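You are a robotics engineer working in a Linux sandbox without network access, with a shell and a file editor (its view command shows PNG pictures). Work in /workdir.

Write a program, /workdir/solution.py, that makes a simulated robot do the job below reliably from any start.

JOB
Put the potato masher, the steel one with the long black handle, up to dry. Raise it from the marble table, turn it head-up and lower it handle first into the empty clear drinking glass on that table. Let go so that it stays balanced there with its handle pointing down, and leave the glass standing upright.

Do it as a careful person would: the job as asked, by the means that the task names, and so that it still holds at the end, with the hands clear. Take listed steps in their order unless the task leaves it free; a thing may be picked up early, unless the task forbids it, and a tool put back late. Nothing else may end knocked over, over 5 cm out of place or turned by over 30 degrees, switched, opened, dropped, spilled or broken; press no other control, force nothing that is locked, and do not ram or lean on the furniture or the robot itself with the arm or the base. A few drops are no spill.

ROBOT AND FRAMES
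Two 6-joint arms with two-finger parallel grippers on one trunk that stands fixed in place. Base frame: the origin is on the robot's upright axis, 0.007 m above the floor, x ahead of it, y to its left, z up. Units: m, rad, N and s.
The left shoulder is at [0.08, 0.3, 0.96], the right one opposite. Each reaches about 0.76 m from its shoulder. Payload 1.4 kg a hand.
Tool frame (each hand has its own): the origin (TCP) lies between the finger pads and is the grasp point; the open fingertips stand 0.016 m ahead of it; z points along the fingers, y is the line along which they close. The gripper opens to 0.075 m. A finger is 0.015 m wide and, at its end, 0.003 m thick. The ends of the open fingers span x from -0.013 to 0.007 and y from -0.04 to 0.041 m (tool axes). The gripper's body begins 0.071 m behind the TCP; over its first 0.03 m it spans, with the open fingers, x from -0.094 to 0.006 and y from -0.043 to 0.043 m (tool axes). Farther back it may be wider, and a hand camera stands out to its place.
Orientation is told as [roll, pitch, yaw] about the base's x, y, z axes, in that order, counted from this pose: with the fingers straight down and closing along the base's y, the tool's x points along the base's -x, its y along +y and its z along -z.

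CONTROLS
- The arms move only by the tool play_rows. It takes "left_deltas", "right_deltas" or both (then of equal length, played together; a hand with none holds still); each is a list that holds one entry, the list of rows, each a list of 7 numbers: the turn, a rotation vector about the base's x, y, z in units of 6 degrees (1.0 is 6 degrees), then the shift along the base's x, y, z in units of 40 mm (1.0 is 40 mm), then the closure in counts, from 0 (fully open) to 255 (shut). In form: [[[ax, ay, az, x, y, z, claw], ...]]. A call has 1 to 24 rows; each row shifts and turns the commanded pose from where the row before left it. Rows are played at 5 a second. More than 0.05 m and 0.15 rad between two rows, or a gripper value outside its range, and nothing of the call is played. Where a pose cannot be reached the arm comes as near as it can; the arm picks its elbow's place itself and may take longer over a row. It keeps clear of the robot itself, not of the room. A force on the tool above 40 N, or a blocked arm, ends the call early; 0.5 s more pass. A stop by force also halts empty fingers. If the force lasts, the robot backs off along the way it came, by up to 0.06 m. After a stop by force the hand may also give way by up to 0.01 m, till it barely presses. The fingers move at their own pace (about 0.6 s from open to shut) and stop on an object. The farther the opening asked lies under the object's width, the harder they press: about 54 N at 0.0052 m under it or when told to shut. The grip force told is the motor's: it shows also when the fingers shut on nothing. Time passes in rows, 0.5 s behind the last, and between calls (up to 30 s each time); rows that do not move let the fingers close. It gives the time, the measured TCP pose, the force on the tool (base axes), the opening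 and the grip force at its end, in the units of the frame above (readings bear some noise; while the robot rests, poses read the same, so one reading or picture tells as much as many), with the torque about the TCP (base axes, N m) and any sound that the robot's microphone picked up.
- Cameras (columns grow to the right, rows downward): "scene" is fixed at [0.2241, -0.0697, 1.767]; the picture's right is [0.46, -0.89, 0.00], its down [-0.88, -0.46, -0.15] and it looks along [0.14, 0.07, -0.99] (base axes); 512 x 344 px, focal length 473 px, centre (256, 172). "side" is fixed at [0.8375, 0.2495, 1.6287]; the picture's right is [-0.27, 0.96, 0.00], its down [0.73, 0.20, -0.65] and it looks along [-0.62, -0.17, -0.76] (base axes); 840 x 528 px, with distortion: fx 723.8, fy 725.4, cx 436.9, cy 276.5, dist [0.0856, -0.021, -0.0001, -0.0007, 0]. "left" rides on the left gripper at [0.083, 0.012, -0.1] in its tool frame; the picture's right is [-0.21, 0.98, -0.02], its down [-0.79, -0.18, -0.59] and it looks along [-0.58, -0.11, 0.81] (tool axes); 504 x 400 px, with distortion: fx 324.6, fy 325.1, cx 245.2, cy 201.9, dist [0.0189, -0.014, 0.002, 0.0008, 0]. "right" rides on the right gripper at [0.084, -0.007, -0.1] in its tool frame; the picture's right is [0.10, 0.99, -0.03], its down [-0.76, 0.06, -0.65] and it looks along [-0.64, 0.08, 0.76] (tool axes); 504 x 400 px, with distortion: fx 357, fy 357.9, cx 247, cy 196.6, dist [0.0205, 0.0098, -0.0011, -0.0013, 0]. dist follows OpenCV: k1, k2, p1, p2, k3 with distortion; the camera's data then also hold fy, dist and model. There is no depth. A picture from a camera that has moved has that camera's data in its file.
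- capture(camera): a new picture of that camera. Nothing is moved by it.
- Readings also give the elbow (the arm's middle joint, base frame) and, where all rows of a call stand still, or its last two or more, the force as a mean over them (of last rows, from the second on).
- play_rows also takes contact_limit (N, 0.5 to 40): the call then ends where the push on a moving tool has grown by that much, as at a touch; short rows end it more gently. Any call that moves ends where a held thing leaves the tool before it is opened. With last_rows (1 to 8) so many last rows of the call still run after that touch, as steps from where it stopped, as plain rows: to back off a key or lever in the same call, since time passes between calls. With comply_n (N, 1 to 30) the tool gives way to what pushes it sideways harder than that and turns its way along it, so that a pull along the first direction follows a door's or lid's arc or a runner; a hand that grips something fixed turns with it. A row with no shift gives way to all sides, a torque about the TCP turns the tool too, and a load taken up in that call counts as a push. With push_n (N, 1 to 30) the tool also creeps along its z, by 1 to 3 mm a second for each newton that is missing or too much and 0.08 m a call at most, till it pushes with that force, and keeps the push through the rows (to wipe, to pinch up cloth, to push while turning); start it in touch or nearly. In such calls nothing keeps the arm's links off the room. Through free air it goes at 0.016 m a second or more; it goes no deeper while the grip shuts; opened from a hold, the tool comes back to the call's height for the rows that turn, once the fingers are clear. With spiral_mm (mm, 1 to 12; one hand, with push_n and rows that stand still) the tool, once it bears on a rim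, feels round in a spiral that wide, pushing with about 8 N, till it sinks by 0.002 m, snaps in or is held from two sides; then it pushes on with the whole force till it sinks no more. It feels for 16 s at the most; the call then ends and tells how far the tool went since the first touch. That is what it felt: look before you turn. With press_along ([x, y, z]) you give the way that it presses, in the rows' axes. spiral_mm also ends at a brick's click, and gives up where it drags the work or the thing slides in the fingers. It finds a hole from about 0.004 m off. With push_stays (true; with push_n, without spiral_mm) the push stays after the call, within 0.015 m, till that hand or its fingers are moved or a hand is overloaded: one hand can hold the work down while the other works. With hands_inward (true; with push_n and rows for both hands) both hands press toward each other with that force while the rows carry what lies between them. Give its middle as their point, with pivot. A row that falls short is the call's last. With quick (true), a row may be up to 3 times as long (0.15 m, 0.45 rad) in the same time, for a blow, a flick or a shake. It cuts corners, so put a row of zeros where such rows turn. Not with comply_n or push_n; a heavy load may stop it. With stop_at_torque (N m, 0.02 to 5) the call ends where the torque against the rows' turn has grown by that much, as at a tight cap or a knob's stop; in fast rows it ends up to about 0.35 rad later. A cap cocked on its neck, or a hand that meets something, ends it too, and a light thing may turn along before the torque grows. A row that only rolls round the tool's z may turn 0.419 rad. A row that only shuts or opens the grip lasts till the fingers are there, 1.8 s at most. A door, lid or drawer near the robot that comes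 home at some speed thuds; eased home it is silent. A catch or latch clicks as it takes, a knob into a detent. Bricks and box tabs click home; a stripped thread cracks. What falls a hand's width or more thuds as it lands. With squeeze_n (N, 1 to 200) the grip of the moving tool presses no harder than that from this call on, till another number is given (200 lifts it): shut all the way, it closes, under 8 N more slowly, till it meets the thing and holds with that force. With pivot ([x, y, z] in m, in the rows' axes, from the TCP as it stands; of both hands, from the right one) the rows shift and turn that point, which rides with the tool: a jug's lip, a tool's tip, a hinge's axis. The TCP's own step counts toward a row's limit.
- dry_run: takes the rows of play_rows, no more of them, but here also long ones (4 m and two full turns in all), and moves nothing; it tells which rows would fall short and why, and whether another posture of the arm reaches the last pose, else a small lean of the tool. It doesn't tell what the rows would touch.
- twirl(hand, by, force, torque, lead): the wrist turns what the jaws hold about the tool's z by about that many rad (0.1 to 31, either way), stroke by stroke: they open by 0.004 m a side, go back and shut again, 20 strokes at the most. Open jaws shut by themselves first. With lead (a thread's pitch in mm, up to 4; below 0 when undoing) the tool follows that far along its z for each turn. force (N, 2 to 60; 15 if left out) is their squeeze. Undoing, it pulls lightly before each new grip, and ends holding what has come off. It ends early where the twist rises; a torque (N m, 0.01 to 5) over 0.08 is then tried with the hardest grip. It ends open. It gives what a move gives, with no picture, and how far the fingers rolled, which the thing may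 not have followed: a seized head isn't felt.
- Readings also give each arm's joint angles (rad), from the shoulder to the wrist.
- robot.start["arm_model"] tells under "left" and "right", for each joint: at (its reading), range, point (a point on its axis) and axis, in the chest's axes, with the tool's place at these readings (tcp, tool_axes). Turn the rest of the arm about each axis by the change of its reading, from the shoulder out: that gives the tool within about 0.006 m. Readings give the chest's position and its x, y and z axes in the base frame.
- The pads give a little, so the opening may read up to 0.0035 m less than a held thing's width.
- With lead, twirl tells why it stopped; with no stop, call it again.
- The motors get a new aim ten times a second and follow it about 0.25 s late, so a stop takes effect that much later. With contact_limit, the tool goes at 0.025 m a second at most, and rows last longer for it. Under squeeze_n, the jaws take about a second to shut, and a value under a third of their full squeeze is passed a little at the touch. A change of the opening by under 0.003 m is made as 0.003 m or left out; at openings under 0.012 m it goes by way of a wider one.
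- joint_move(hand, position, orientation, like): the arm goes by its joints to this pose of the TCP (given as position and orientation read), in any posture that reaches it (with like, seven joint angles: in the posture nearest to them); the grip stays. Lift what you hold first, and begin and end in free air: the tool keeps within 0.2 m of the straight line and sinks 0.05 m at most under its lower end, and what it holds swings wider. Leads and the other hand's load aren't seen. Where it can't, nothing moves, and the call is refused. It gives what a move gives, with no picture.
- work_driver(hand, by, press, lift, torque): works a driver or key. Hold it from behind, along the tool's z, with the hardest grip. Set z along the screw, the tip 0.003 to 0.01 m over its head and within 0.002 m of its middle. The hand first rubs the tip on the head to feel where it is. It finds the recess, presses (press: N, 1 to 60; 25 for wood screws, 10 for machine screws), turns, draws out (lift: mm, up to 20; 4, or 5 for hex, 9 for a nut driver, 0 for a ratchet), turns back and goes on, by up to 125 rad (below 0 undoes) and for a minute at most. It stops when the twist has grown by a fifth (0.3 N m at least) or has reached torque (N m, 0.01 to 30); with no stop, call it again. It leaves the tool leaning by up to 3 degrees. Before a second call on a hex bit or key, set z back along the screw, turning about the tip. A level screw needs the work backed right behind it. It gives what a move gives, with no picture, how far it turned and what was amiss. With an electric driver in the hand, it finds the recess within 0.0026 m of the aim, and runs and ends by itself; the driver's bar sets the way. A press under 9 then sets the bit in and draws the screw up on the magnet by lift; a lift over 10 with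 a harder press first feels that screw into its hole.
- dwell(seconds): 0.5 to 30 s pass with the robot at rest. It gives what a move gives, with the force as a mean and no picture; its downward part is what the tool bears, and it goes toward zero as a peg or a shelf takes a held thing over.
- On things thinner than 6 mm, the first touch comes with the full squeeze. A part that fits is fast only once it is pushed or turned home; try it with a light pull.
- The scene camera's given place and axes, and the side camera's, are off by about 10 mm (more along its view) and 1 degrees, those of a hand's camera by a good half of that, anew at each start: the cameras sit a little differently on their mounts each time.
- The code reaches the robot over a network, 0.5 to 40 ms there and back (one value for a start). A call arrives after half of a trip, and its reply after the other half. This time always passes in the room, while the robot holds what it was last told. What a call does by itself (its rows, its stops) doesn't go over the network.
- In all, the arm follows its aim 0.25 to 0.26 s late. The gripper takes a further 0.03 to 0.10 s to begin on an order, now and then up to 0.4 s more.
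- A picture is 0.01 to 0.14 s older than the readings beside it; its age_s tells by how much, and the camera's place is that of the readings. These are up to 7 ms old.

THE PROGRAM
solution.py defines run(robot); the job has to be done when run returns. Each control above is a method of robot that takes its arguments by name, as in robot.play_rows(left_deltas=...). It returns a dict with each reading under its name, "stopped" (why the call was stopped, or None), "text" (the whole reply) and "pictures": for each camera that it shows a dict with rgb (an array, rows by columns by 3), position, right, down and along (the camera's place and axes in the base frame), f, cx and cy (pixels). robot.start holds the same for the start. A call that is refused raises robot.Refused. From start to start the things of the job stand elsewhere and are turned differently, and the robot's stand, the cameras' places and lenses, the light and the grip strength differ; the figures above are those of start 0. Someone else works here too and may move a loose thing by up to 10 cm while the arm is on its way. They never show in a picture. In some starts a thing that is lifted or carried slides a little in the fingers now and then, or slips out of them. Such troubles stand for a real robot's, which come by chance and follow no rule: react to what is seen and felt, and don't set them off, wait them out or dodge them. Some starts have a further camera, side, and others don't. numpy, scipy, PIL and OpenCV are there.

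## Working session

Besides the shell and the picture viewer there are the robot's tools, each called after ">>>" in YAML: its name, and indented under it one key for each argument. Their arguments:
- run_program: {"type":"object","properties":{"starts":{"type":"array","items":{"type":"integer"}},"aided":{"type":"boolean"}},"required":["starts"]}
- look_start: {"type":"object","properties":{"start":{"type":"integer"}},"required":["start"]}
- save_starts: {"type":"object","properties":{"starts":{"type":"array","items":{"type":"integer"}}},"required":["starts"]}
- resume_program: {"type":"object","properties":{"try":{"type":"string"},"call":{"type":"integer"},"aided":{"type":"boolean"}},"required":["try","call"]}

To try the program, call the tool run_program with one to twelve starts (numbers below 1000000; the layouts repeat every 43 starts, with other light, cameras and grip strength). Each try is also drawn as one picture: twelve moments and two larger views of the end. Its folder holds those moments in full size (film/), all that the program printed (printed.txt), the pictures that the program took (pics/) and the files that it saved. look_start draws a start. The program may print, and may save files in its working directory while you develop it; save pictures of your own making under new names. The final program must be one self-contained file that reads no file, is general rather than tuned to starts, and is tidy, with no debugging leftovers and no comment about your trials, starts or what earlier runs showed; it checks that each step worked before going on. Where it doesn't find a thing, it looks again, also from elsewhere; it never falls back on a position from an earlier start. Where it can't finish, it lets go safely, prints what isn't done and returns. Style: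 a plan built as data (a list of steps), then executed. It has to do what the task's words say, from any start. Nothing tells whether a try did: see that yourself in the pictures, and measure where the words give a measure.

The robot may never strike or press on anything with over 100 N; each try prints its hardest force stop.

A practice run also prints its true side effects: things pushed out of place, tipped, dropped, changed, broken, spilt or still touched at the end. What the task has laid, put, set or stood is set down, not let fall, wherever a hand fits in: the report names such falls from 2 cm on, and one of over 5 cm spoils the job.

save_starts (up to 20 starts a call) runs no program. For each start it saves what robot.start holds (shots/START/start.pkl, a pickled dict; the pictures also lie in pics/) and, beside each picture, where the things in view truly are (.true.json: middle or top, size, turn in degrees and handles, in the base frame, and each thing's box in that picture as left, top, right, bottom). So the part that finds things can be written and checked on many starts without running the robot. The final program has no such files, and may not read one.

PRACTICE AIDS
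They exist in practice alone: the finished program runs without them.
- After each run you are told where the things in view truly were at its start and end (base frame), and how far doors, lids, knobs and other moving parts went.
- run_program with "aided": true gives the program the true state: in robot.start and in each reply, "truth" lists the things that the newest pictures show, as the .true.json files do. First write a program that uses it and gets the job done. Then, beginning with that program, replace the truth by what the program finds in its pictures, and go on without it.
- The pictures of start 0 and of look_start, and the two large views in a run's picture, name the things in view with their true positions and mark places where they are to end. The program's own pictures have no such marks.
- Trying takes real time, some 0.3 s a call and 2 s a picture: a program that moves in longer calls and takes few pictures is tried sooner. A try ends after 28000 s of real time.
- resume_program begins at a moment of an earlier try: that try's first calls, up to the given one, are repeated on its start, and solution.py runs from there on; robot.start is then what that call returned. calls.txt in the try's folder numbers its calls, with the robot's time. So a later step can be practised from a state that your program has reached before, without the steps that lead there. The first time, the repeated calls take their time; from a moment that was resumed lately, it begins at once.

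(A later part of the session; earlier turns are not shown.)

```bash
cd /workdir && cat build.sh && wc -l src/*.py && cat src/a_model.py
```

```text
#!/bin/sh
# ./build.sh dev | final
cd /workdir
if [ "$1" = final ]; then cat src/[a-e]_*.py > solution.py; else cat src/[a-e]_*.py src/z_dev.py > solution.py; fi
python -c "import solution" && (python -m pyflakes solution.py 2>/dev/null; wc -l solution.py)
  166 src/a_model.py
  351 src/b_vision.py
  264 src/c_plan.py
  509 src/d_job.py
   58 src/e_run.py
   80 src/z_dev.py
 1428 total
"""Stand the potato masher, handle down, in the drinking glass.

The masher is taken by its plate, which holds it square to the fingers. Where the plate is out of
reach, the masher is first drawn closer by its handle. One hand carries it; the camera of the other
guides the handle into the glass. Poses are 4 x 4 matrices in the base frame; units are m and rad.
"""
import itertools
from collections import namedtuple

import cv2
import numpy as np
from scipy.spatial import KDTree
from scipy.spatial.transform import Rotation

X, Y, Z = np.eye(3)
rad = np.radians
norm = np.linalg.norm


class Setback(Exception):
    """A step did not work."""


class Slip(Setback):
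    """The masher has left the fingers."""


# ---------------------------------------------------------------- geometry

def turn(vector):
    """Rotation matrices of rotation vectors."""
    vector = np.asarray(vector, float)
    angle = norm(vector, axis=-1)[..., None, None] / np.pi
    cross = np.cross(np.eye(3), vector[..., None, :])
    return np.eye(3) + np.sinc(angle) * cross + 0.5 * np.sinc(angle / 2) ** 2 * cross @ cross


def about(axis, angle):
    return turn(np.asarray(angle, float)[..., None] * axis)


def pose(position=np.zeros(3), rotation=np.eye(3)):
    position, rotation = np.asarray(position, float), np.asarray(rotation, float)
    result = np.zeros(np.broadcast_shapes(position.shape[:-1], rotation.shape[:-2]) + (4, 4))
    result[..., :3, :3], result[..., :3, 3], result[..., 3, 3] = rotation, position, 1
    return result


def inverse(frame):
    return np.linalg.inv(frame)


def orient(frame, directions):
    return np.asarray(directions, float) @ np.swapaxes(frame[..., :3, :3], -1, -2)


def place(frame, points):
    """Points given in a frame (or in each of many frames), in base coordinates."""
    return orient(frame, points) + (frame[..., :3, 3] if np.ndim(points) == 1 else frame[..., None, :3, 3])


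def unit(vector):
    return vector / (norm(vector, axis=-1, keepdims=True) + 1e-12)


def heading(angle):
    return about(Z, angle)[..., 0]


def bearing_of(vector):
    return np.arctan2(vector[..., 1], vector[..., 0])


def turn_between(first, second):
    """Rotation vector that takes the first pose's axes to the second's."""
    return Rotation.from_matrix(second[..., :3, :3] @ np.swapaxes(first[..., :3, :3], -1, -2)).as_rotvec()


def blend(first, second, shares):
    """Poses on the straight way between two poses."""
    shares = np.asarray(shares)[:, None]
    return pose(first[:3, 3] + shares * (second - first)[:3, 3],
                turn(shares * turn_between(first, second)) @ first[:3, :3])


def grid(*axes):
    """All combinations of the given values, one flat array for each axis."""
    return [values.ravel() for values in np.meshgrid(*axes, indexing='ij')]


# ---------------------------------------------------------------- the robot

SIDE = {'left': 1, 'right': -1}
OTHER = {'left': 'right', 'right': 'left'}
SHOULDER = {hand: np.array([0.06, 0.3 * side, 0.96]) for hand, side in SIDE.items()}
SHOULDER_LINK, UPPER_ARM, FOREARM, WRIST_LINK = 0.02, 0.264, np.array([0.245, 0, 0.06]), 0.074
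WRIST_TO_TOOL = pose([0.1662, 0, -0.044], about(Y, np.pi / 2))
JOINT_LOW = np.array([-1.4, -1.536, 0.5, -1.536, -1.536, -2.059])
JOINT_HIGH = np.array([1.4, 2.059, 3.054, 1.536, 1.536, 2.059])
TOOL_DOWN = np.diag([-1.0, 1.0, -1.0])
BEAM_MIDDLE, BEAM_HALF = np.array([0.075, 0, 0.862]), np.array([0.115, 0.41, 0.032])
POST_MIDDLE, POST_RADIUS = np.array([-0.02, 0]), 0.04
FINGERTIP, WIDE_OPEN, GRASP_OPENING = 0.016, 0.075, 0.052
FINGER_CORNERS = np.array([[0.004, -0.002, 0.018], [-0.008, -0.002, 0.018], [0.006, 0.006, 0.018],
                           [-0.1, -0.003, -0.06], [0.008, -0.003, -0.07], [0.008, 0.042, -0.058]])
PALM_CORNERS = np.array([[x, y, -0.058] for x in (-0.1, 0.01) for y in (-0.06, 0.06)])


def hand_balls(opening):
    """Balls (x, y, z, radius) that fill the hand and its camera."""
    finger = np.array([[-0.07, 0.024, -0.066, 0.018], [-0.04, 0.022, -0.053, 0.019], [-0.008, 0.022, -0.055, 0.019],
                       [-0.028, 0.013, -0.028, 0.012], [-0.004, 0.013, -0.024, 0.012], [-0.003, 0.003, 0.006, 0.01]])
    half = np.vstack([finger + [0, opening / 2, 0, 0], [[-0.075, 0.03, -0.08, 0.028], [-0.015, 0.03, -0.08, 0.028]]])
    middle = [[-0.044, 0, -0.175, 0.036], [-0.044, 0, -0.125, 0.036], [0.02, 0, -0.12, 0.02],
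              [0.055, 0, -0.12, 0.015], [0.088, 0, -0.116, 0.022]]
    return np.vstack([middle, half, half * [1, -1, 1, 1]])


GRASPING_HAND = hand_balls(GRASP_OPENING)
LINK_BALLS = [np.array([[0, 0, 0.09, 0.045], [0, 0, 0.18, 0.045], [0, 0, 0.264, 0.06]]),
              np.array([[0.04, 0, 0.05, 0.055], [0.11, 0, 0.06, 0.042], [0.18, 0, 0.06, 0.042], [*FOREARM, 0.045]]),
              np.array([[0.03, 0, 0.04, 0.04], [0.074, 0, 0.045, 0.04]]),
              hand_balls(WIDE_OPEN)]
BALL_RADII = np.concatenate([balls[:, 3] for balls in LINK_BALLS])


def links(hand, joints):
    """Poses of the upper arm, the forearm, the wrist and the tool."""
    swing, shoulder, elbow, pitch, yaw, roll = np.moveaxis(np.asarray(joints, float), -1, 0)
    upper = pose(SHOULDER[hand], about(Z, swing)) @ pose(SHOULDER_LINK * X, about(Y, shoulder))
    fore = upper @ pose(UPPER_ARM * Z, about(Y, elbow - np.pi / 2))
    wrist = fore @ pose(FOREARM, about(Y, pitch))
    return upper, fore, wrist, wrist @ pose(WRIST_LINK * X, about(Z, yaw) @ about(X, roll)) @ WRIST_TO_TOOL


def joints_for(hand, tool):
    """Joint angles for tool poses, and the play left to the nearest limit (below 0: out of reach)."""
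    wrist = tool @ inverse(WRIST_TO_TOOL)
    x, y, z = np.moveaxis(wrist[..., :3, 3] - SHOULDER[hand], -1, 0)
    swing = np.arctan2(y, x)
    local = about(Z, -swing) @ wrist[..., :3, :3]
    slope = np.arctan2(-local[..., 2, 0], local[..., 0, 0])
    yaw = np.arcsin(np.clip(local[..., 1, 0], -1, 1))
    roll = np.arctan2(-local[..., 1, 2], local[..., 1, 1])
    out = np.hypot(x, y) - WRIST_LINK * np.cos(slope) - SHOULDER_LINK
    up = z + WRIST_LINK * np.sin(slope)
    a, b, span = UPPER_ARM, norm(FOREARM), np.hypot(out, up)
    c = np.clip(span, 0.05, a + b - 1e-6)
    shoulder = np.pi / 2 - np.arctan2(up, out) - np.arccos((a * a + c * c - b * b) / (2 * a * c))
    elbow = np.pi - np.arccos((a * a + b * b - c * c) / (2 * a * b)) + np.arctan2(FOREARM[2], FOREARM[0])
    joints = np.stack([swing, shoulder, elbow, slope - shoulder - elbow + np.pi / 2, yaw, roll], -1)
    play = np.minimum(joints - JOINT_LOW, JOINT_HIGH - joints).min(-1)
    return joints, np.minimum(play, 10 * (a + b - span))


def arm_balls(hand, joints):
    """Middles of the balls that fill an arm; their radii are BALL_RADII."""
    return np.concatenate([place(link, balls[:, :3])
                           for link, balls in zip(links(hand, joints), LINK_BALLS)], -2)


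def read_tool(reply, hand):
    rotation = Rotation.from_euler('xyz', reply[hand + '_orientation']).as_matrix() @ TOOL_DOWN
    return pose(reply[hand + '_position'], rotation)
```

```bash
cd /workdir && cat src/b_vision.py
```

```text
# ---------------------------------------------------------------- the things

# The masher's frame lies in the middle of its plate: x points from the handle to the head, y along
# the plate's long side. The black grip runs from NECK to HEEL; the masher bears on its TIP.
NECK, HEEL, TIP = -0.102, -0.225, -0.257
HANDLE_ENDS, HANDLE_HALF = np.array([HEEL * X, NECK * X]), np.array([0, 0.009, 0.006])
PLATE_HALF_LENGTH, PLATE_HALF_WIDTH, WIRE_SPREAD, WIRE_BEND = 0.04, 0.02, 0.035, -0.072
LYING = pose(0.021 * Z, about(Y, -rad(4)))
# The glass's frame lies in the middle of its foot.
GLASS_HEIGHT, RIM_RADIUS, FOOT_RADIUS, GLASS_FLOOR = 0.105, 0.035, 0.029, 0.008


def stroke(start, end, count):
    """Points along a line, each followed by the line's direction."""
    start, end = np.array(start, float), np.array(end, float)
    points = start + (np.arange(count)[:, None] + 0.5) / count * (end - start)
    return np.hstack([points, np.tile(unit(end - start), (count, 1))])


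MASHER_BALLS = np.array([[x, 0, 0, 0.012] for x in np.linspace(TIP + 0.01, NECK, 6)]
                        + [[x, y, 0, 0.02] for x in (-0.012, -0.06) for y in (-0.022, 0.022)])
HEAD_LINES = np.vstack([line for s in (1, -1) for line in (
    stroke([0, -PLATE_HALF_LENGTH, s * PLATE_HALF_WIDTH], [0, PLATE_HALF_LENGTH, s * PLATE_HALF_WIDTH], 7),
    stroke([0, s * WIRE_SPREAD, 0], [WIRE_BEND, s * WIRE_SPREAD, 0], 7),
    stroke([WIRE_BEND, s * WIRE_SPREAD, 0], [NECK, 0, 0], 5))])


def lying(x, y, level, yaw):
    """Poses of the masher as it lies on a table of this height, with its plate over (x, y)."""
    return pose(np.stack(np.broadcast_arrays(x, y, level), -1), about(Z, yaw)) @ LYING


def laid_flat(masher, kept):
    """The masher's pose without stray tilt; the point of its axis at x = kept stays where it is."""
    flat = lying(0, 0, 0, bearing_of(masher[:3, 0]))
    return pose(place(masher, kept * X) - place(flat, kept * X)) @ flat


# ---------------------------------------------------------------- pictures

UNSEEN = 0.2  # the support that a hidden part of a model counts for


def blurred(image, sigma):
    return cv2.GaussianBlur(image, (0, 0), sigma)


def disc(radius):
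    return cv2.getStructuringElement(cv2.MORPH_ELLIPSE, (2 * int(radius) + 1,) * 2)


def camera_frame(picture):
    axes = np.array([picture['right'], picture['down'], picture['along']], float)
    return pose(picture['position'], Rotation.from_matrix(axes.T).as_matrix())


def log_colour(picture):
    return np.log(np.asarray(picture['rgb'], np.float32) + 12)


class View:
    """A picture with its camera, its edges and the part of it that the robot leaves open."""

    def __init__(self, name, picture, readings, distance):
        self.name, self.picture, self.readings, self.distance = name, picture, readings, distance
        self.frame, self.is_level = camera_frame(picture), name not in SIDE
        self.focal = np.array([picture['f'], picture.get('fy', picture['f'])])
        self.centre = np.array([picture['cx'], picture['cy']]) - 0.5
        self.distortion = picture.get('dist', np.zeros(5))
        sigma = max(0.8, 0.001 * self.focal[0] / distance)
        colour = log_colour(picture)
        self.light = blurred(colour.mean(2), sigma)
        self.green = blurred(colour[..., 1] - colour[..., 0], 1.5 * sigma)
        tensor = 0
        for channel in (self.light, 1.5 * self.green):
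            dx, dy = cv2.Sobel(channel, -1, 1, 0) / 8, cv2.Sobel(channel, -1, 0, 1) / 8
            tensor = tensor + np.dstack([dy * dy - dx * dx, -2 * dx * dy, dx * dx + dy * dy])
        tensor = blurred(tensor, 0.9 * sigma)
        self.contrast = np.sqrt(tensor[..., 2])
        self.grain = np.percentile(self.contrast[self.light >= np.median(self.light)], 35)
        self.edges = tensor[..., :2] / (tensor[..., 2:] + np.float32((2 * self.grain) ** 2 + 1e-7))
        self.open = self.left_open(name, readings)

    @property
    def eye(self):
        return self.frame[:3, 3]

    def against(self, other):
        """This view, white where it agrees with another one from the same place and dark where it differs."""
        here, there = (blurred(log_colour(view.picture), 0.9) for view in (self, other))
        there += np.median(here - there, (0, 1))
        excess = np.maximum(here - cv2.dilate(there, disc(1)), cv2.erode(there, disc(1)) - here)
        shade = 255 * np.exp(-3 * norm(np.maximum(excess, 0) + 0.1 * np.abs(here - there), axis=2, keepdims=True))
        changes = View(self.name, {**self.picture, 'rgb': np.repeat(shade, 3, 2)}, self.readings, self.distance)
        changes.frame = self.frame
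        return changes

    def level_by(self, glass):
        """Turn the camera so that the glass, seen in this pose, stands upright. Returns the glass's spot."""
        righting = pose(self.eye, glass[:3, :3].T) @ pose(-self.eye)
        self.frame, self.is_level = righting @ self.frame, True
        return place(righting, glass[:3, 3])

    def left_open(self, name, readings):
        mask = np.ones(self.light.shape, np.float32)
        solids = []
        for hand in SIDE:
            tool = read_tool(readings, hand)
            if hand == name:
                finger = FINGER_CORNERS + readings[hand + '_width'] / 2 * Y
                solids += [place(tool, solid) for solid in (finger, finger * [1, -1, 1], PALM_CORNERS)]
                continue
            balls = arm_balls(hand, joints_for(hand, tool)[0])
            depths = (balls - self.eye) @ self.frame[:3, 2]
            for (u, v), depth, radius in zip(self.project(balls), depths, BALL_RADII):
                if depth > 0.08:
                    cv2.circle(mask, (int(u), int(v)), int(radius * self.focal[0] / depth), 0, -1)
        for solid in solids:
            cv2.fillConvexPoly(mask, cv2.convexHull(self.project(solid).astype(np.int32)), 0)
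        return mask

    def project(self, points):
        local = (points - self.eye) @ self.frame[:3, :3]
        depth = np.maximum(local[..., 2], 1e-3)
        x, y = local[..., 0] / depth, local[..., 1] / depth
        k1, k2, p1, p2, k3 = self.distortion
        r2 = np.minimum(x * x + y * y, 2)
        gain = 1 + r2 * (k1 + r2 * (k2 + r2 * k3)) + np.clip(2 * (p1 * y + p2 * x), -0.1, 0.1)
        return np.stack([x * gain + p2 * r2, y * gain + p1 * r2], -1) * self.focal + self.centre

    @staticmethod
    def sample(image, pixels):
        rows = pixels.reshape(-1, pixels.shape[-2], 2).astype(np.float32)
        parts = [cv2.remap(image, rows[k:k + 30000], None, cv2.INTER_LINEAR) for k in range(0, len(rows), 30000)]
        return np.concatenate(parts).reshape(pixels.shape[:-1] + image.shape[2:])

    def at(self, image, points):
        return self.sample(image, self.project(points))

    def line_support(self, points, directions):
        """How well the picture's edges run along the given directions at the given points, up to 1."""
        pixels = self.project(points)
        du, dv = np.moveaxis(unit(self.project(points + 1e-3 * directions) - pixels), -1, 0)
        edges = self.sample(self.edges, pixels)
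        support = np.maximum(edges[..., 0] * (du * du - dv * dv) + edges[..., 1] * 2 * du * dv, -0.3)
        return (UNSEEN + (support - UNSEEN) * self.sample(self.open, pixels)).mean(-1)

    def dark_support(self, inside, outside):
        """How much darker the picture is at the inner points than at the outer ones, up to 1."""
        inside, outside = self.project(inside), self.project(outside)
        seen = (self.sample(self.open, inside) > 0.99) & (self.sample(self.open, outside) > 0.99)
        step = self.sample(self.light, outside) - self.sample(self.light, inside)
        return np.where(seen, np.tanh(step / 0.45), UNSEEN).mean(-1)

    def masher_support(self, mashers):
        """Support for the handle and for the head of a masher in each of these poses."""
        axis = mashers[:, None, :3, 0]
        spine = place(mashers, np.linspace(HEEL + 0.005, NECK - 0.005, 10)[:, None] * X)
        across = unit(np.cross(axis, spine - self.eye))
        half = norm(across @ mashers[:, :3, :3] * HANDLE_HALF, axis=-1, keepdims=True)
        near = np.cross(axis, across[:, :1]) * np.sign(((self.eye - spine[:, :1]) * axis).sum(-1, keepdims=True))
        end = spine[:, :1] - 0.005 * axis + near * norm(near @ mashers[:, :3, :3] * HANDLE_HALF, axis=-1, keepdims=True)
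        steps = np.array([[0.003], [0.007]]) * axis
        handle = 0.15 * self.dark_support(end + steps, end - steps)
        handle += 0.05 * self.dark_support(spine[:, -1:], spine[:, -1:] + 0.016 * axis)
        for side in (across, -across):
            handle += 0.25 * self.dark_support(spine, spine + side * (half + 0.005))
            handle += 0.15 * self.line_support(spine + side * half, axis)
        return handle, self.line_support(place(mashers, HEAD_LINES[:, :3]), orient(mashers, HEAD_LINES[:, 3:]))

    def head_match(self, masher):
        """Support for as much of the masher's head as is in view."""
        share = self.at(self.open, place(masher, HEAD_LINES[:, :3])).mean()
        return UNSEEN + (self.masher_support(masher[None])[1][0] - UNSEEN) / max(share, 0.5)

    def glass_support(self, glasses):
        """Support for the glass in each of these poses: for its rim, sides, foot and tint."""
        to_eye = place(inverse(glasses), self.eye)
        bearing = bearing_of(to_eye)[:, None]
        flare = (RIM_RADIUS - FOOT_RADIUS) / GLASS_HEIGHT
        edge = np.arccos(np.clip((FOOT_RADIUS + flare * to_eye[:, 2:])
                                 / (norm(to_eye[:, :2], axis=1, keepdims=True) + 1e-6), -1, 1))

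        def wall(angles, heights, beyond=0.0):
            angles, heights = np.broadcast_arrays(bearing + angles, heights)
            out = np.stack([np.cos(angles), np.sin(angles), 0 * angles], -1)
            heights = heights[..., None]
            return place(glasses, out * (FOOT_RADIUS + flare * heights + beyond) + heights * Z), out

        flanks, levels = edge * np.repeat([1, -1], 8), np.tile(np.linspace(0.1, 0.9, 8), 2) * GLASS_HEIGHT
        points, out = wall(np.linspace(0, 2 * np.pi, 28, endpoint=False), GLASS_HEIGHT)
        support = 0.48 * self.line_support(points, orient(glasses, np.cross(Z, out)))
        points, out = wall(flanks, levels)
        support += 0.27 * self.line_support(points, orient(glasses, Z + flare * out))
        points, out = wall(edge * np.linspace(-1, 1, 14), np.tile([0, 0.0065], 7))
        support += 0.15 * self.line_support(points, orient(glasses, np.cross(Z, out)))
        inner, outer = (self.at(self.green, wall(flanks[:, ::2], levels[::2], beyond)[0])
                        for beyond in (-0.012, 0.012))
        return support + 0.1 * np.tanh(np.median(inner - outer, axis=-1) / 0.03)


def climb(support, spread, count=500, rounds=9, shrink=0.62):
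    """Offsets of about the given spread that have the best support, and that support."""
    random = np.random.default_rng(0)
    spread = np.asarray(spread, float)
    best = np.zeros((1, len(spread)))
    for k in range(rounds):
        size = count * 3 if k == 0 else count
        steps = shrink ** k * random.standard_normal((size, len(spread)))
        trials = np.vstack([best, best[random.integers(len(best), size=size)] + steps])
        scores = support(trials * spread) - 0.004 * (trials ** 2).sum(1)
        best = trials[np.argsort(-scores)[:12]]
    return best[0] * spread, scores.max()


def sight_axes(view, point):
    """Directions across and along the line of sight to a point, as rows."""
    along = unit(point - view.eye)
    across = unit(np.cross(view.frame[:3, 1], along))
    return np.array([across, np.cross(along, across), along])


def fit_glass(view, foot):
    """The pose of the glass near a spot, and its support. Seen from a hand, it may seem tilted."""
    middle = foot + 0.7 * GLASS_HEIGHT * Z
    axes = sight_axes(view, middle)

    def moved(offsets):
        return pose(middle + offsets[..., :3] @ axes, turn(offsets[..., 3:] @ [X, Y])) @ pose(foot - middle)

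    spread = (0.003, 0.003, 0.012, 0, 0) if view.is_level else (0.005, 0.005, 0.025, rad(4), rad(4))
    offset, support = climb(lambda offsets: view.glass_support(moved(offsets)), spread, 300)
    return moved(offset), support


def fit_masher(views, guess, shift, tilt, pivot=-0.11, head_share=0.5, count=500):
    """The masher's pose near a guess, and its support.

    It is shifted across and along the first view, and tilted about its own axes through the pivot.
    """
    middle = guess @ pose(pivot * X)
    axes = sight_axes(views[0], middle[:3, 3])

    def moved(offsets):
        return pose(offsets[..., :3] @ axes) @ middle @ pose(rotation=turn(offsets[..., 3:])) @ pose(-pivot * X)

    def support(offsets):
        mashers = moved(offsets)
        handle, head = np.mean([view.masher_support(mashers) for view in views], 0)
        return handle + head_share * (head - handle)

    offset, best = climb(support, [*shift, *tilt], count)
    return moved(offset), best


# ---------------------------------------------------------------- the table seen from above

CELL = 0.003
MAP_X, MAP_Y = np.arange(0.0, 1.15, CELL), np.arange(-0.8, 0.8, CELL)


def map_points(level):
    x, y = np.meshgrid(MAP_X, MAP_Y, indexing='ij')
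    return np.dstack([x, y, np.full_like(x, level)])


def look_up(field, points):
    rows = np.clip(np.rint((points[..., 0] - MAP_X[0]) / CELL).astype(int), 0, len(MAP_X) - 1)
    columns = np.clip(np.rint((points[..., 1] - MAP_Y[0]) / CELL).astype(int), 0, len(MAP_Y) - 1)
    return field[rows, columns]


def depth_in(mask):
    """For each cell, how far it lies inside the mask (below 0: outside)."""
    inside, outside = (cv2.distanceTransform(part.astype(np.uint8), cv2.DIST_L2, 5) for part in (mask, ~mask))
    return np.clip(inside - outside, -500, 500) * CELL


def peaks(scores, count, apart=0.04):
    """Cells of the highest separate peaks of a map."""
    scores = scores.astype(np.float32)
    for _ in range(count):
        cell = np.unravel_index(scores.argmax(), scores.shape)
        if scores[cell] <= 0:
            return
        yield cell
        cv2.circle(scores, (int(cell[1]), int(cell[0])), int(apart / CELL), 0, -1)


def map_table(view, level):
    """Masks of the table's top and of what stands on it or hides it."""
    points = map_points(level)
    contrast = np.where(view.at(view.open, points) > 0.5, view.at(view.contrast, points), 1)
    smooth = cv2.morphologyEx((contrast < 0.04).astype(np.uint8), cv2.MORPH_OPEN, disc(3))
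    _, labels = cv2.connectedComponents(cv2.erode(smooth, disc(5)))
    brightness = np.bincount(labels.ravel(), np.exp(2 * view.at(view.light, points)).ravel())
    if len(brightness) < 2:
        raise Setback('the table is not to be seen')
    bare = cv2.dilate((labels == 1 + brightness[1:].argmax()).astype(np.uint8), disc(6))
    top = cv2.fillConvexPoly(np.zeros_like(bare), cv2.convexHull(cv2.findNonZero(bare)), 1) > 0
    covered = (depth_in(top) > 0.015) & (bare == 0)
    return top, covered & (depth_in(covered & (contrast > 0.085)) > -0.015)


def find_lying_masher(view, level, region):
    """The best match for the masher lying in a region of the map, and its support."""
    points = map_points(level)
    seen = (view.at(view.open, points) > 0.99) & region
    light = view.at(view.light, points)
    if not seen.any():
        return None, 0.0
    dark = np.clip(cv2.morphologyEx(light, cv2.MORPH_BLACKHAT, disc(0.018 / CELL)) / 0.6, 0, 1) * seen
    x, y = np.meshgrid(*[np.arange(-25, 26) * CELL] * 2, indexing='ij')
    yaws, length = rad(np.arange(0, 180, 5)), NECK - HEEL
    responses = []
    for yaw in yaws:
        along, across = np.abs(x * np.cos(yaw) + y * np.sin(yaw)), np.abs(y * np.cos(yaw) - x * np.sin(yaw))
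        bar = (along < length / 2) & (across < 0.007)
        flanks = (along < length / 2 + 0.01) & (np.abs(across - 0.019) < 0.004)
        responses.append(cv2.filter2D(dark, -1, bar / bar.sum() - flanks / flanks.sum()))
    best = None, 0.0
    response = np.max(responses, 0)
    for cell in peaks(response * (response > max(0.25, 0.6 * response.max())), 3):
        bar_yaw = yaws[np.argmax([each[cell] for each in responses])]
        for yaw in (bar_yaw, bar_yaw + np.pi):
            guess = lying(*(points[cell] - (NECK + HEEL) / 2 * heading(yaw)), yaw)
            match = fit_masher([view], guess, (0.005, 0.005, 0.012), rad([2, 2, 2.5]))
            best = max(best, match, key=lambda each: each[1])
    return best


def find_standing_masher(view, foot):
    """The best match for the masher standing in the glass, and its support."""
    bearing, lean, spin = grid(rad(np.arange(0, 360, 6)), rad([0, 12, 20, 24, 28]), rad(np.arange(0, 180, 20)))
    axes = about(Z, bearing) @ about(Y, lean - np.pi / 2) @ about(X, spin)
    guesses = pose(foot + GLASS_FLOOR * Z - 0.052 * lean[:, None] * heading(bearing), axes) @ pose(-TIP * X)
    guess = guesses[np.argmax(np.dot([0.7, 0.3], view.masher_support(guesses)))]
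    return fit_masher([view], guess, (0.004, 0.004, 0.006), rad([12, 3, 3]), -0.16, 0.3)


def find_glasses(view, level, region, count):
    """Matches for the glass in a region of the map, with their support, the best first."""
    points = map_points(level)
    region = region & (view.at(view.open, points + 0.7 * GLASS_HEIGHT * Z) > 0.5)
    scores = np.zeros(region.shape)
    if region.any():
        scores[region] = view.glass_support(pose(points[region]))
    matches = [fit_glass(view, points[cell]) for cell in peaks(scores, count, 0.02)]
    return sorted(matches, key=lambda match: -match[1])
```

```bash
cd /workdir && cat src/c_plan.py
```

```text
# ---------------------------------------------------------------- planning

SLIM_HEIGHT, BULKY_HEIGHT = 0.03, 0.09  # other things are taken to be about as high as they are wide
LEAST_PLAY = 0.08
HOVER, LIFT, WITHDRAWAL = 0.095, 0.035, pose(-0.08 * Z)
LEAN, TIP_ASIDE = rad(19), 0.02  # about as the masher comes to rest in the glass


def outside(*gaps):
    """Distance to a solid, from the gaps to it along axes that stand square to each other."""
    gaps = np.array(gaps)
    return norm(np.maximum(gaps, 0), axis=0) + np.minimum(gaps.max(0), 0)


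def between(middles, radii, balls):
    """The least gap between each set of balls and the fixed balls (rows of x, y, z, radius)."""
    squares = (middles ** 2).sum(-1)[..., None] - 2 * middles @ balls[:, :3].T + (balls[:, :3] ** 2).sum(-1)
    return ((np.sqrt(np.maximum(squares, 0)) - balls[:, 3]).min(-1) - radii).min(-1)


def as_balls(middles, radii):
    return np.column_stack([middles.reshape(-1, 3), np.resize(radii, middles.size // 3)])


class Room:
    """The table and what the hands have to keep clear of."""

    def __init__(self, level, top, things, glass=None):
        self.level, self.on_table, self.from_things = level, depth_in(top), -depth_in(things)
        self.from_bulky = -depth_in(self.from_things < -0.021) - 0.024
        self.shift, self.glass = np.zeros(3), glass

    def move(self, shift):
        self.shift, self.glass, self.level = self.shift + shift, self.glass + shift, self.level + shift[2]

    def inland(self, points):
        """How far points lie inside the table's edge."""
        return look_up(self.on_table, points - self.shift)

    def elbow_room(self, points):
        """How far points lie from the other things, seen from above."""
        return look_up(self.from_things, points - self.shift)

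    def clearance(self, middles, radii):
        """The least gap between each set of balls and the things, the glass and the trunk."""
        height = middles[..., 2] - self.level
        gaps = [outside(self.elbow_room(middles), height - SLIM_HEIGHT) + 0.01,
                outside(look_up(self.from_bulky, middles - self.shift), height - BULKY_HEIGHT) + 0.01,
                outside(*np.moveaxis(np.abs(middles - BEAM_MIDDLE) - BEAM_HALF, -1, 0)),
                norm(middles[..., :2] - POST_MIDDLE, axis=-1) - POST_RADIUS]
        if self.glass is not None:
            apart = middles - self.glass
            gaps.append(outside(norm(apart[..., :2], axis=-1) - RIM_RADIUS, apart[..., 2] - GLASS_HEIGHT))
        return (np.min(gaps, 0) - radii).min(-1)

    def hand_clearance(self, tools):
        return self.clearance(place(tools, GRASPING_HAND[:, :3]), GRASPING_HAND[:, 3])

    def masher_clearance(self, mashers):
        middles = place(mashers, MASHER_BALLS[:, :3])
        return np.minimum(self.clearance(middles, MASHER_BALLS[:, 3]), self.inland(middles).min(-1))


Grips = namedtuple('Grips', 'held skew poise')
Grasp = namedtuple('Grasp', 'hand approach held spot')  # spot: where to lay the masher, or None for the glass


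def grips_at(spots, across, pitches, rolls=(0,), skews=(0,)):
    """Ways to hold the lying masher with the fingertips on the table.

    Held is the tool's pose in the masher's frame. Skew is how the masher turns to that pose as the
    fingers close on it askew. Poise rates how plain the grip is.
    """
    spot, flip, pitch, roll, skew = grid(range(len(spots)), [0, np.pi], rad(pitches), rad(rolls), rad(skews))
    points = np.array(spots)[spot] @ [X, Y]
    points[:, 2] = FINGERTIP + 0.012 * np.abs(roll) - place(LYING, points)[:, 2]
    held = pose(points, about(X, roll) @ TOOL_DOWN @ about(Z, across + flip) @ about(Y, -pitch))
    overhang = np.maximum(NECK - points[:, 0], 0)
    poise = 1 - 0.4 * np.abs(pitch - 0.1) - 0.7 * np.abs(skew) - (0.7 + 6 * overhang) * np.abs(roll) - 2 * overhang
    poise *= 1 - 14 * np.abs(points[:, 1])
    return Grips(held, pose(points, about(Z, skew)) @ pose(-points), np.maximum(poise, 0.02))


PITCHES, ROLLS, SKEWS = [-10, 0, 10, 20, 29, 37], [0, -12, 12, -24, 24], [0, -20, 20]
PLATE_GRIPS = grips_at([(0, 0)], np.pi / 2, PITCHES)
SHIFT_GRIPS = Grips(*map(np.concatenate, zip(
    grips_at([(0, 0)], np.pi / 2, PITCHES, skews=SKEWS),
    grips_at([(-0.122, 0), (-0.15, 0), (-0.18, 0), (-0.205, 0)], 0, PITCHES, ROLLS, SKEWS),
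    grips_at([(-0.05, -WIRE_SPREAD), (-0.05, WIRE_SPREAD)], 0, PITCHES[1:], ROLLS, SKEWS))))


def hovering(tools, height=HOVER):
    """The tool drawn back along its fingers till it is this much higher."""
    return tools @ pose(height * Z / np.minimum(tools[..., 2, 2:3], -0.7))


def rate_grasps(room, hand, tools):
    """From 0 (barely possible) to 1 (ample reach and room) for each of these tool poses."""
    stations = np.array([tools, pose(LIFT * Z) @ tools, hovering(tools)])
    rating = (joints_for(hand, stations)[1].min(0) - LEAST_PLAY) / 0.25
    reached = rating > 0
    gap = room.hand_clearance(stations[:, reached]).min(0)
    rating[reached] = np.minimum(rating[reached], (gap - 0.01) / 0.04)
    return np.minimum(rating, 1)


def plan_stations(hand, glass, held):
    """The best poses of the masher, from the foot of the glass, on its way in, and their rating.

    Its tip is over the rim, deep in the glass, beside the wall and at last on the floor. It ends
    leaning with the handle's narrow side at the rim: let go upright, it would fall against the rim
    and tip the glass.
    """
    swing, entry, side = grid(rad(np.arange(-60, 61, 15)), rad([0, 7, 13]), [1, -1])
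    outward = bearing_of(glass - SHOULDER[hand])
    upright = about(Y, -np.pi / 2)
    upright = about(Z, outward + swing - bearing_of(upright @ held[:3, 2])) @ upright
    lean_way = side[:, None] * upright[..., 1]
    reaching, leaning = entry[:, None] * np.cross(heading(outward), Z), LEAN * np.cross(Z, lean_way)
    tips = [(GLASS_HEIGHT + 0.045) * Z, 0.05 * Z, 0.035 * Z - 0.8 * TIP_ASIDE * lean_way,
            GLASS_FLOOR * Z - TIP_ASIDE * lean_way]
    tilts = turn([reaching, reaching / 2, leaning, leaning])
    stations = np.array([pose(tip, tilt @ upright) @ pose(-TIP * X) for tip, tilt in zip(tips, tilts)])
    tools = pose(glass) @ stations @ held
    play = joints_for(hand, np.concatenate([tools, tools[-1:] @ WITHDRAWAL]))[1].min(0)
    rating = np.minimum((play - LEAST_PLAY) / 0.25, 1)
    slipping_out = np.maximum((lean_way * tools[0, :, :3, 2]).sum(1), 0)
    rating *= np.where(rating > 0, 1 - 0.2 * np.abs(swing) - 1.5 * entry - 0.5 * slipping_out, 1)
    return stations[:, rating.argmax()], rating.max()


def rate_plate_grasps(room, mashers):
    """Ratings, by hand, masher pose and grip, for taking the masher by its plate to the glass."""
    ratings = []
    for hand in SIDE:
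        onward = [plan_stations(hand, room.glass, held)[1] for held in PLATE_GRIPS.held]
        rating = rate_grasps(room, hand, mashers[:, None] @ PLATE_GRIPS.held)
        ratings.append(np.minimum(rating, onward) * PLATE_GRIPS.poise)
    return np.array(ratings)


def free_spots(room):
    """Poses in which the masher could lie on the table before the robot."""
    x, y, yaw = grid(np.arange(0.3, 0.72, 0.035), np.arange(-0.42, 0.43, 0.035), rad(np.arange(0, 360, 15)))
    spots = lying(x, y, room.level, yaw)
    spots[:, :3, 3] -= NECK * heading(yaw)
    return spots[room.masher_clearance(spots) > 0.04]


def plan_shift(room, masher, to_beat):
    """A grasp by which the masher can be laid where its plate is easier to take, or None.

    If one shift cannot bring it to such a spot, it is brought nearer to one.
    """
    spots = free_spots(room)
    worth = rate_plate_grasps(room, spots).max((0, 2))
    if not (worth > to_beat).any():
        return None
    ends = place(np.concatenate([[masher], spots]), [[0, 0, 0], TIP * X]).reshape(-1, 6)
    travel = norm(ends[1:] - ends[0], axis=1)
    remaining = KDTree(ends[1:][worth > to_beat]).query(ends)[0]
    worth = np.where(worth > to_beat, worth, -2 - 5 * remaining[1:]) - 1.4 * travel
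    useful = remaining[1:] <= max(remaining[0] - 0.04, 0)
    spots, worth = spots[useful], worth[useful]
    options = []
    for hand in SIDE:
        ease = rate_grasps(room, hand, masher @ SHIFT_GRIPS.skew @ SHIFT_GRIPS.held)
        for k in np.argsort(-ease * SHIFT_GRIPS.poise)[:min(40, (ease > 0).sum())]:
            held, skew, poise = (values[k] for values in SHIFT_GRIPS)
            there = rate_grasps(room, hand, spots @ held)
            merit = worth + 1.5 * poise * np.minimum(ease[k], there)
            options += [(merit[j], Grasp(hand, skew @ held, held, spots[j])) for j in np.flatnonzero(there > 0)]
    for _, grasp in sorted(options, key=lambda option: -option[0]):
        tools = blend(masher @ grasp.approach, grasp.spot @ grasp.held, np.linspace(0, 1, 16))
        gaps = room.masher_clearance(tools @ inverse(grasp.held)), room.hand_clearance(tools)
        if (gaps[0].min() >= min(0.03, room.masher_clearance(masher) - 0.003)
                and gaps[1].min() >= min(0.03, gaps[1][0] - 0.003)
                and joints_for(grasp.hand, pose(LIFT * Z) @ tools)[1].min() > LEAST_PLAY):
            return grasp
    return None


def plan_grasp(room, masher):
    """The next grasp: by the plate if that leads to the glass with ease, else one that shifts the masher."""
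    ratings = rate_plate_grasps(room, masher[None])[:, 0]
    hand, grip = np.unravel_index(ratings.argmax(), ratings.shape)
    held, rating = PLATE_GRIPS.held[grip], ratings.max()
    direct = Grasp(list(SIDE)[hand], held, held, None) if rating > 0 else None
    grasp = direct if rating > 0.45 else plan_shift(room, masher, max(rating + 0.2, 0) if direct else 0) or direct
    if grasp is None:
        raise Setback('no hand can take the masher to the glass')
    return grasp


def plan_way(room, hand, start, goal, fixed, grip=None):
    """Tool poses along a curve in joint space that keeps the arm and what it holds in the clear."""
    first, last = joints_for(hand, start)[0], joints_for(hand, goal)[0]
    radii = BALL_RADII if grip is None else np.concatenate([BALL_RADII, MASHER_BALLS[:, 3]])

    def curves(bends, count):
        shares = np.linspace(0, 1, count)[:, None]
        return first + shares * (last - first) + np.sin(np.pi * shares * [1, 2, 3]) @ bends.reshape(-1, 3, 6)

    def examine(joints):
        middles, tools = arm_balls(hand, joints), links(hand, joints)[-1]
        overhang = np.zeros(joints.shape[:-1])
        if grip is not None:
            mashers = tools @ inverse(grip)
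            middles = np.concatenate([middles, place(mashers, MASHER_BALLS[:, :3])], -2)
            overhang = np.maximum(0.08 - room.inland(place(mashers, NECK * X)), 0)
        gap = np.min([room.clearance(middles, radii), between(middles, radii, fixed),
                      (middles[..., 2] - radii).min(-1) - room.level], 0)
        play = np.minimum(np.minimum(joints - JOINT_LOW, JOINT_HIGH - joints).min(-1), joints_for(hand, tools)[1])
        length = norm(np.diff(middles, axis=-3), axis=-1).max(-1).sum(-1)
        return gap, play, length + 3 * overhang.mean(-1)

    def merit(bends):
        gap, play, cost = examine(curves(bends, 26))
        want = np.maximum(0.05 - gap, 0) + 0.3 * np.maximum(0.15 - play, 0)
        return -cost - 30 * want.mean(-1) - 30 * want.max(-1)

    def fits(bends, least_gap, least_play):
        gap, play, _ = examine(curves(bends, 60)[0])
        return (gap.min() > min(least_gap, gap[0], gap[-1]) - 0.004
                and play.min() > min(least_play, play[0], play[-1]) - 0.02)

    bends = np.zeros(18)
    if grip is not None or not fits(bends, 0.045, 0.12):
        for width, count in ((0.25, 80), (0.5, 300)):
            bends, _ = climb(merit, np.repeat([width, width / 2, width / 4], 6), count, 14, 0.8)
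            if fits(bends, 0.02, 0.05):
                break
        else:
            raise Setback(f'there is no clear way for the {hand} arm')
    return links(hand, curves(bends, 500)[0])[-1]


def plan_vantages(room, hand, lens, marks, fixed):
    """Tool poses from which the hand's camera sees the marks, with their lines of sight and merit.

    The lens is an earlier view of that camera with the tool's pose in it; it tells what the fingers hide.
    """
    view, tool = lens
    bearing, slope, distance, roll, dip = grid(rad(np.arange(0, 360, 10)), rad([30, 40, 50, 62]),
                                               [0.28, 0.35, 0.43], rad(np.arange(0, 360, 20)), rad([10, 20]))
    axes = about(Z, bearing) @ about(Y, slope + np.pi / 2) @ about(Z, roll)
    cameras = pose(marks.mean(0) - distance[:, None] * axes[..., 2], axes @ about(X, -dip))
    tools = cameras @ inverse(view.frame) @ tool
    joints, play = joints_for(hand, tools)
    cameras, tools, joints, play, distance, sights = (
        values[play > 0.15] for values in (cameras, tools, joints, play, distance, axes[..., 2]))
    middles, eyes = arm_balls(hand, joints), cameras[:, None, :3, 3]
    gap = np.min([room.clearance(middles, BALL_RADII), between(middles, BALL_RADII, fixed),
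                  (middles[..., 2] - BALL_RADII).min(-1) - room.level - GLASS_HEIGHT], 0)
    merit = np.zeros(len(tools))
    if len(tools):
        shown = view.at(view.open, place(view.frame @ inverse(cameras), marks)).mean(-1)
        rays = marks - eyes
        behind = eyes + rays * (room.level - eyes[..., 2:]) / np.minimum(rays[..., 2:], -0.01)
        plain = (np.minimum(room.inland(behind), room.elbow_room(behind)) > 0.01).mean(-1)
        merit = 3 * shown + 1.5 * plain + np.minimum(play, 0.3) + 10 * np.minimum(gap, 0.07) - 1.5 * distance
    return tools[gap > 0.035], sights[gap > 0.035], merit[gap > 0.035]
```

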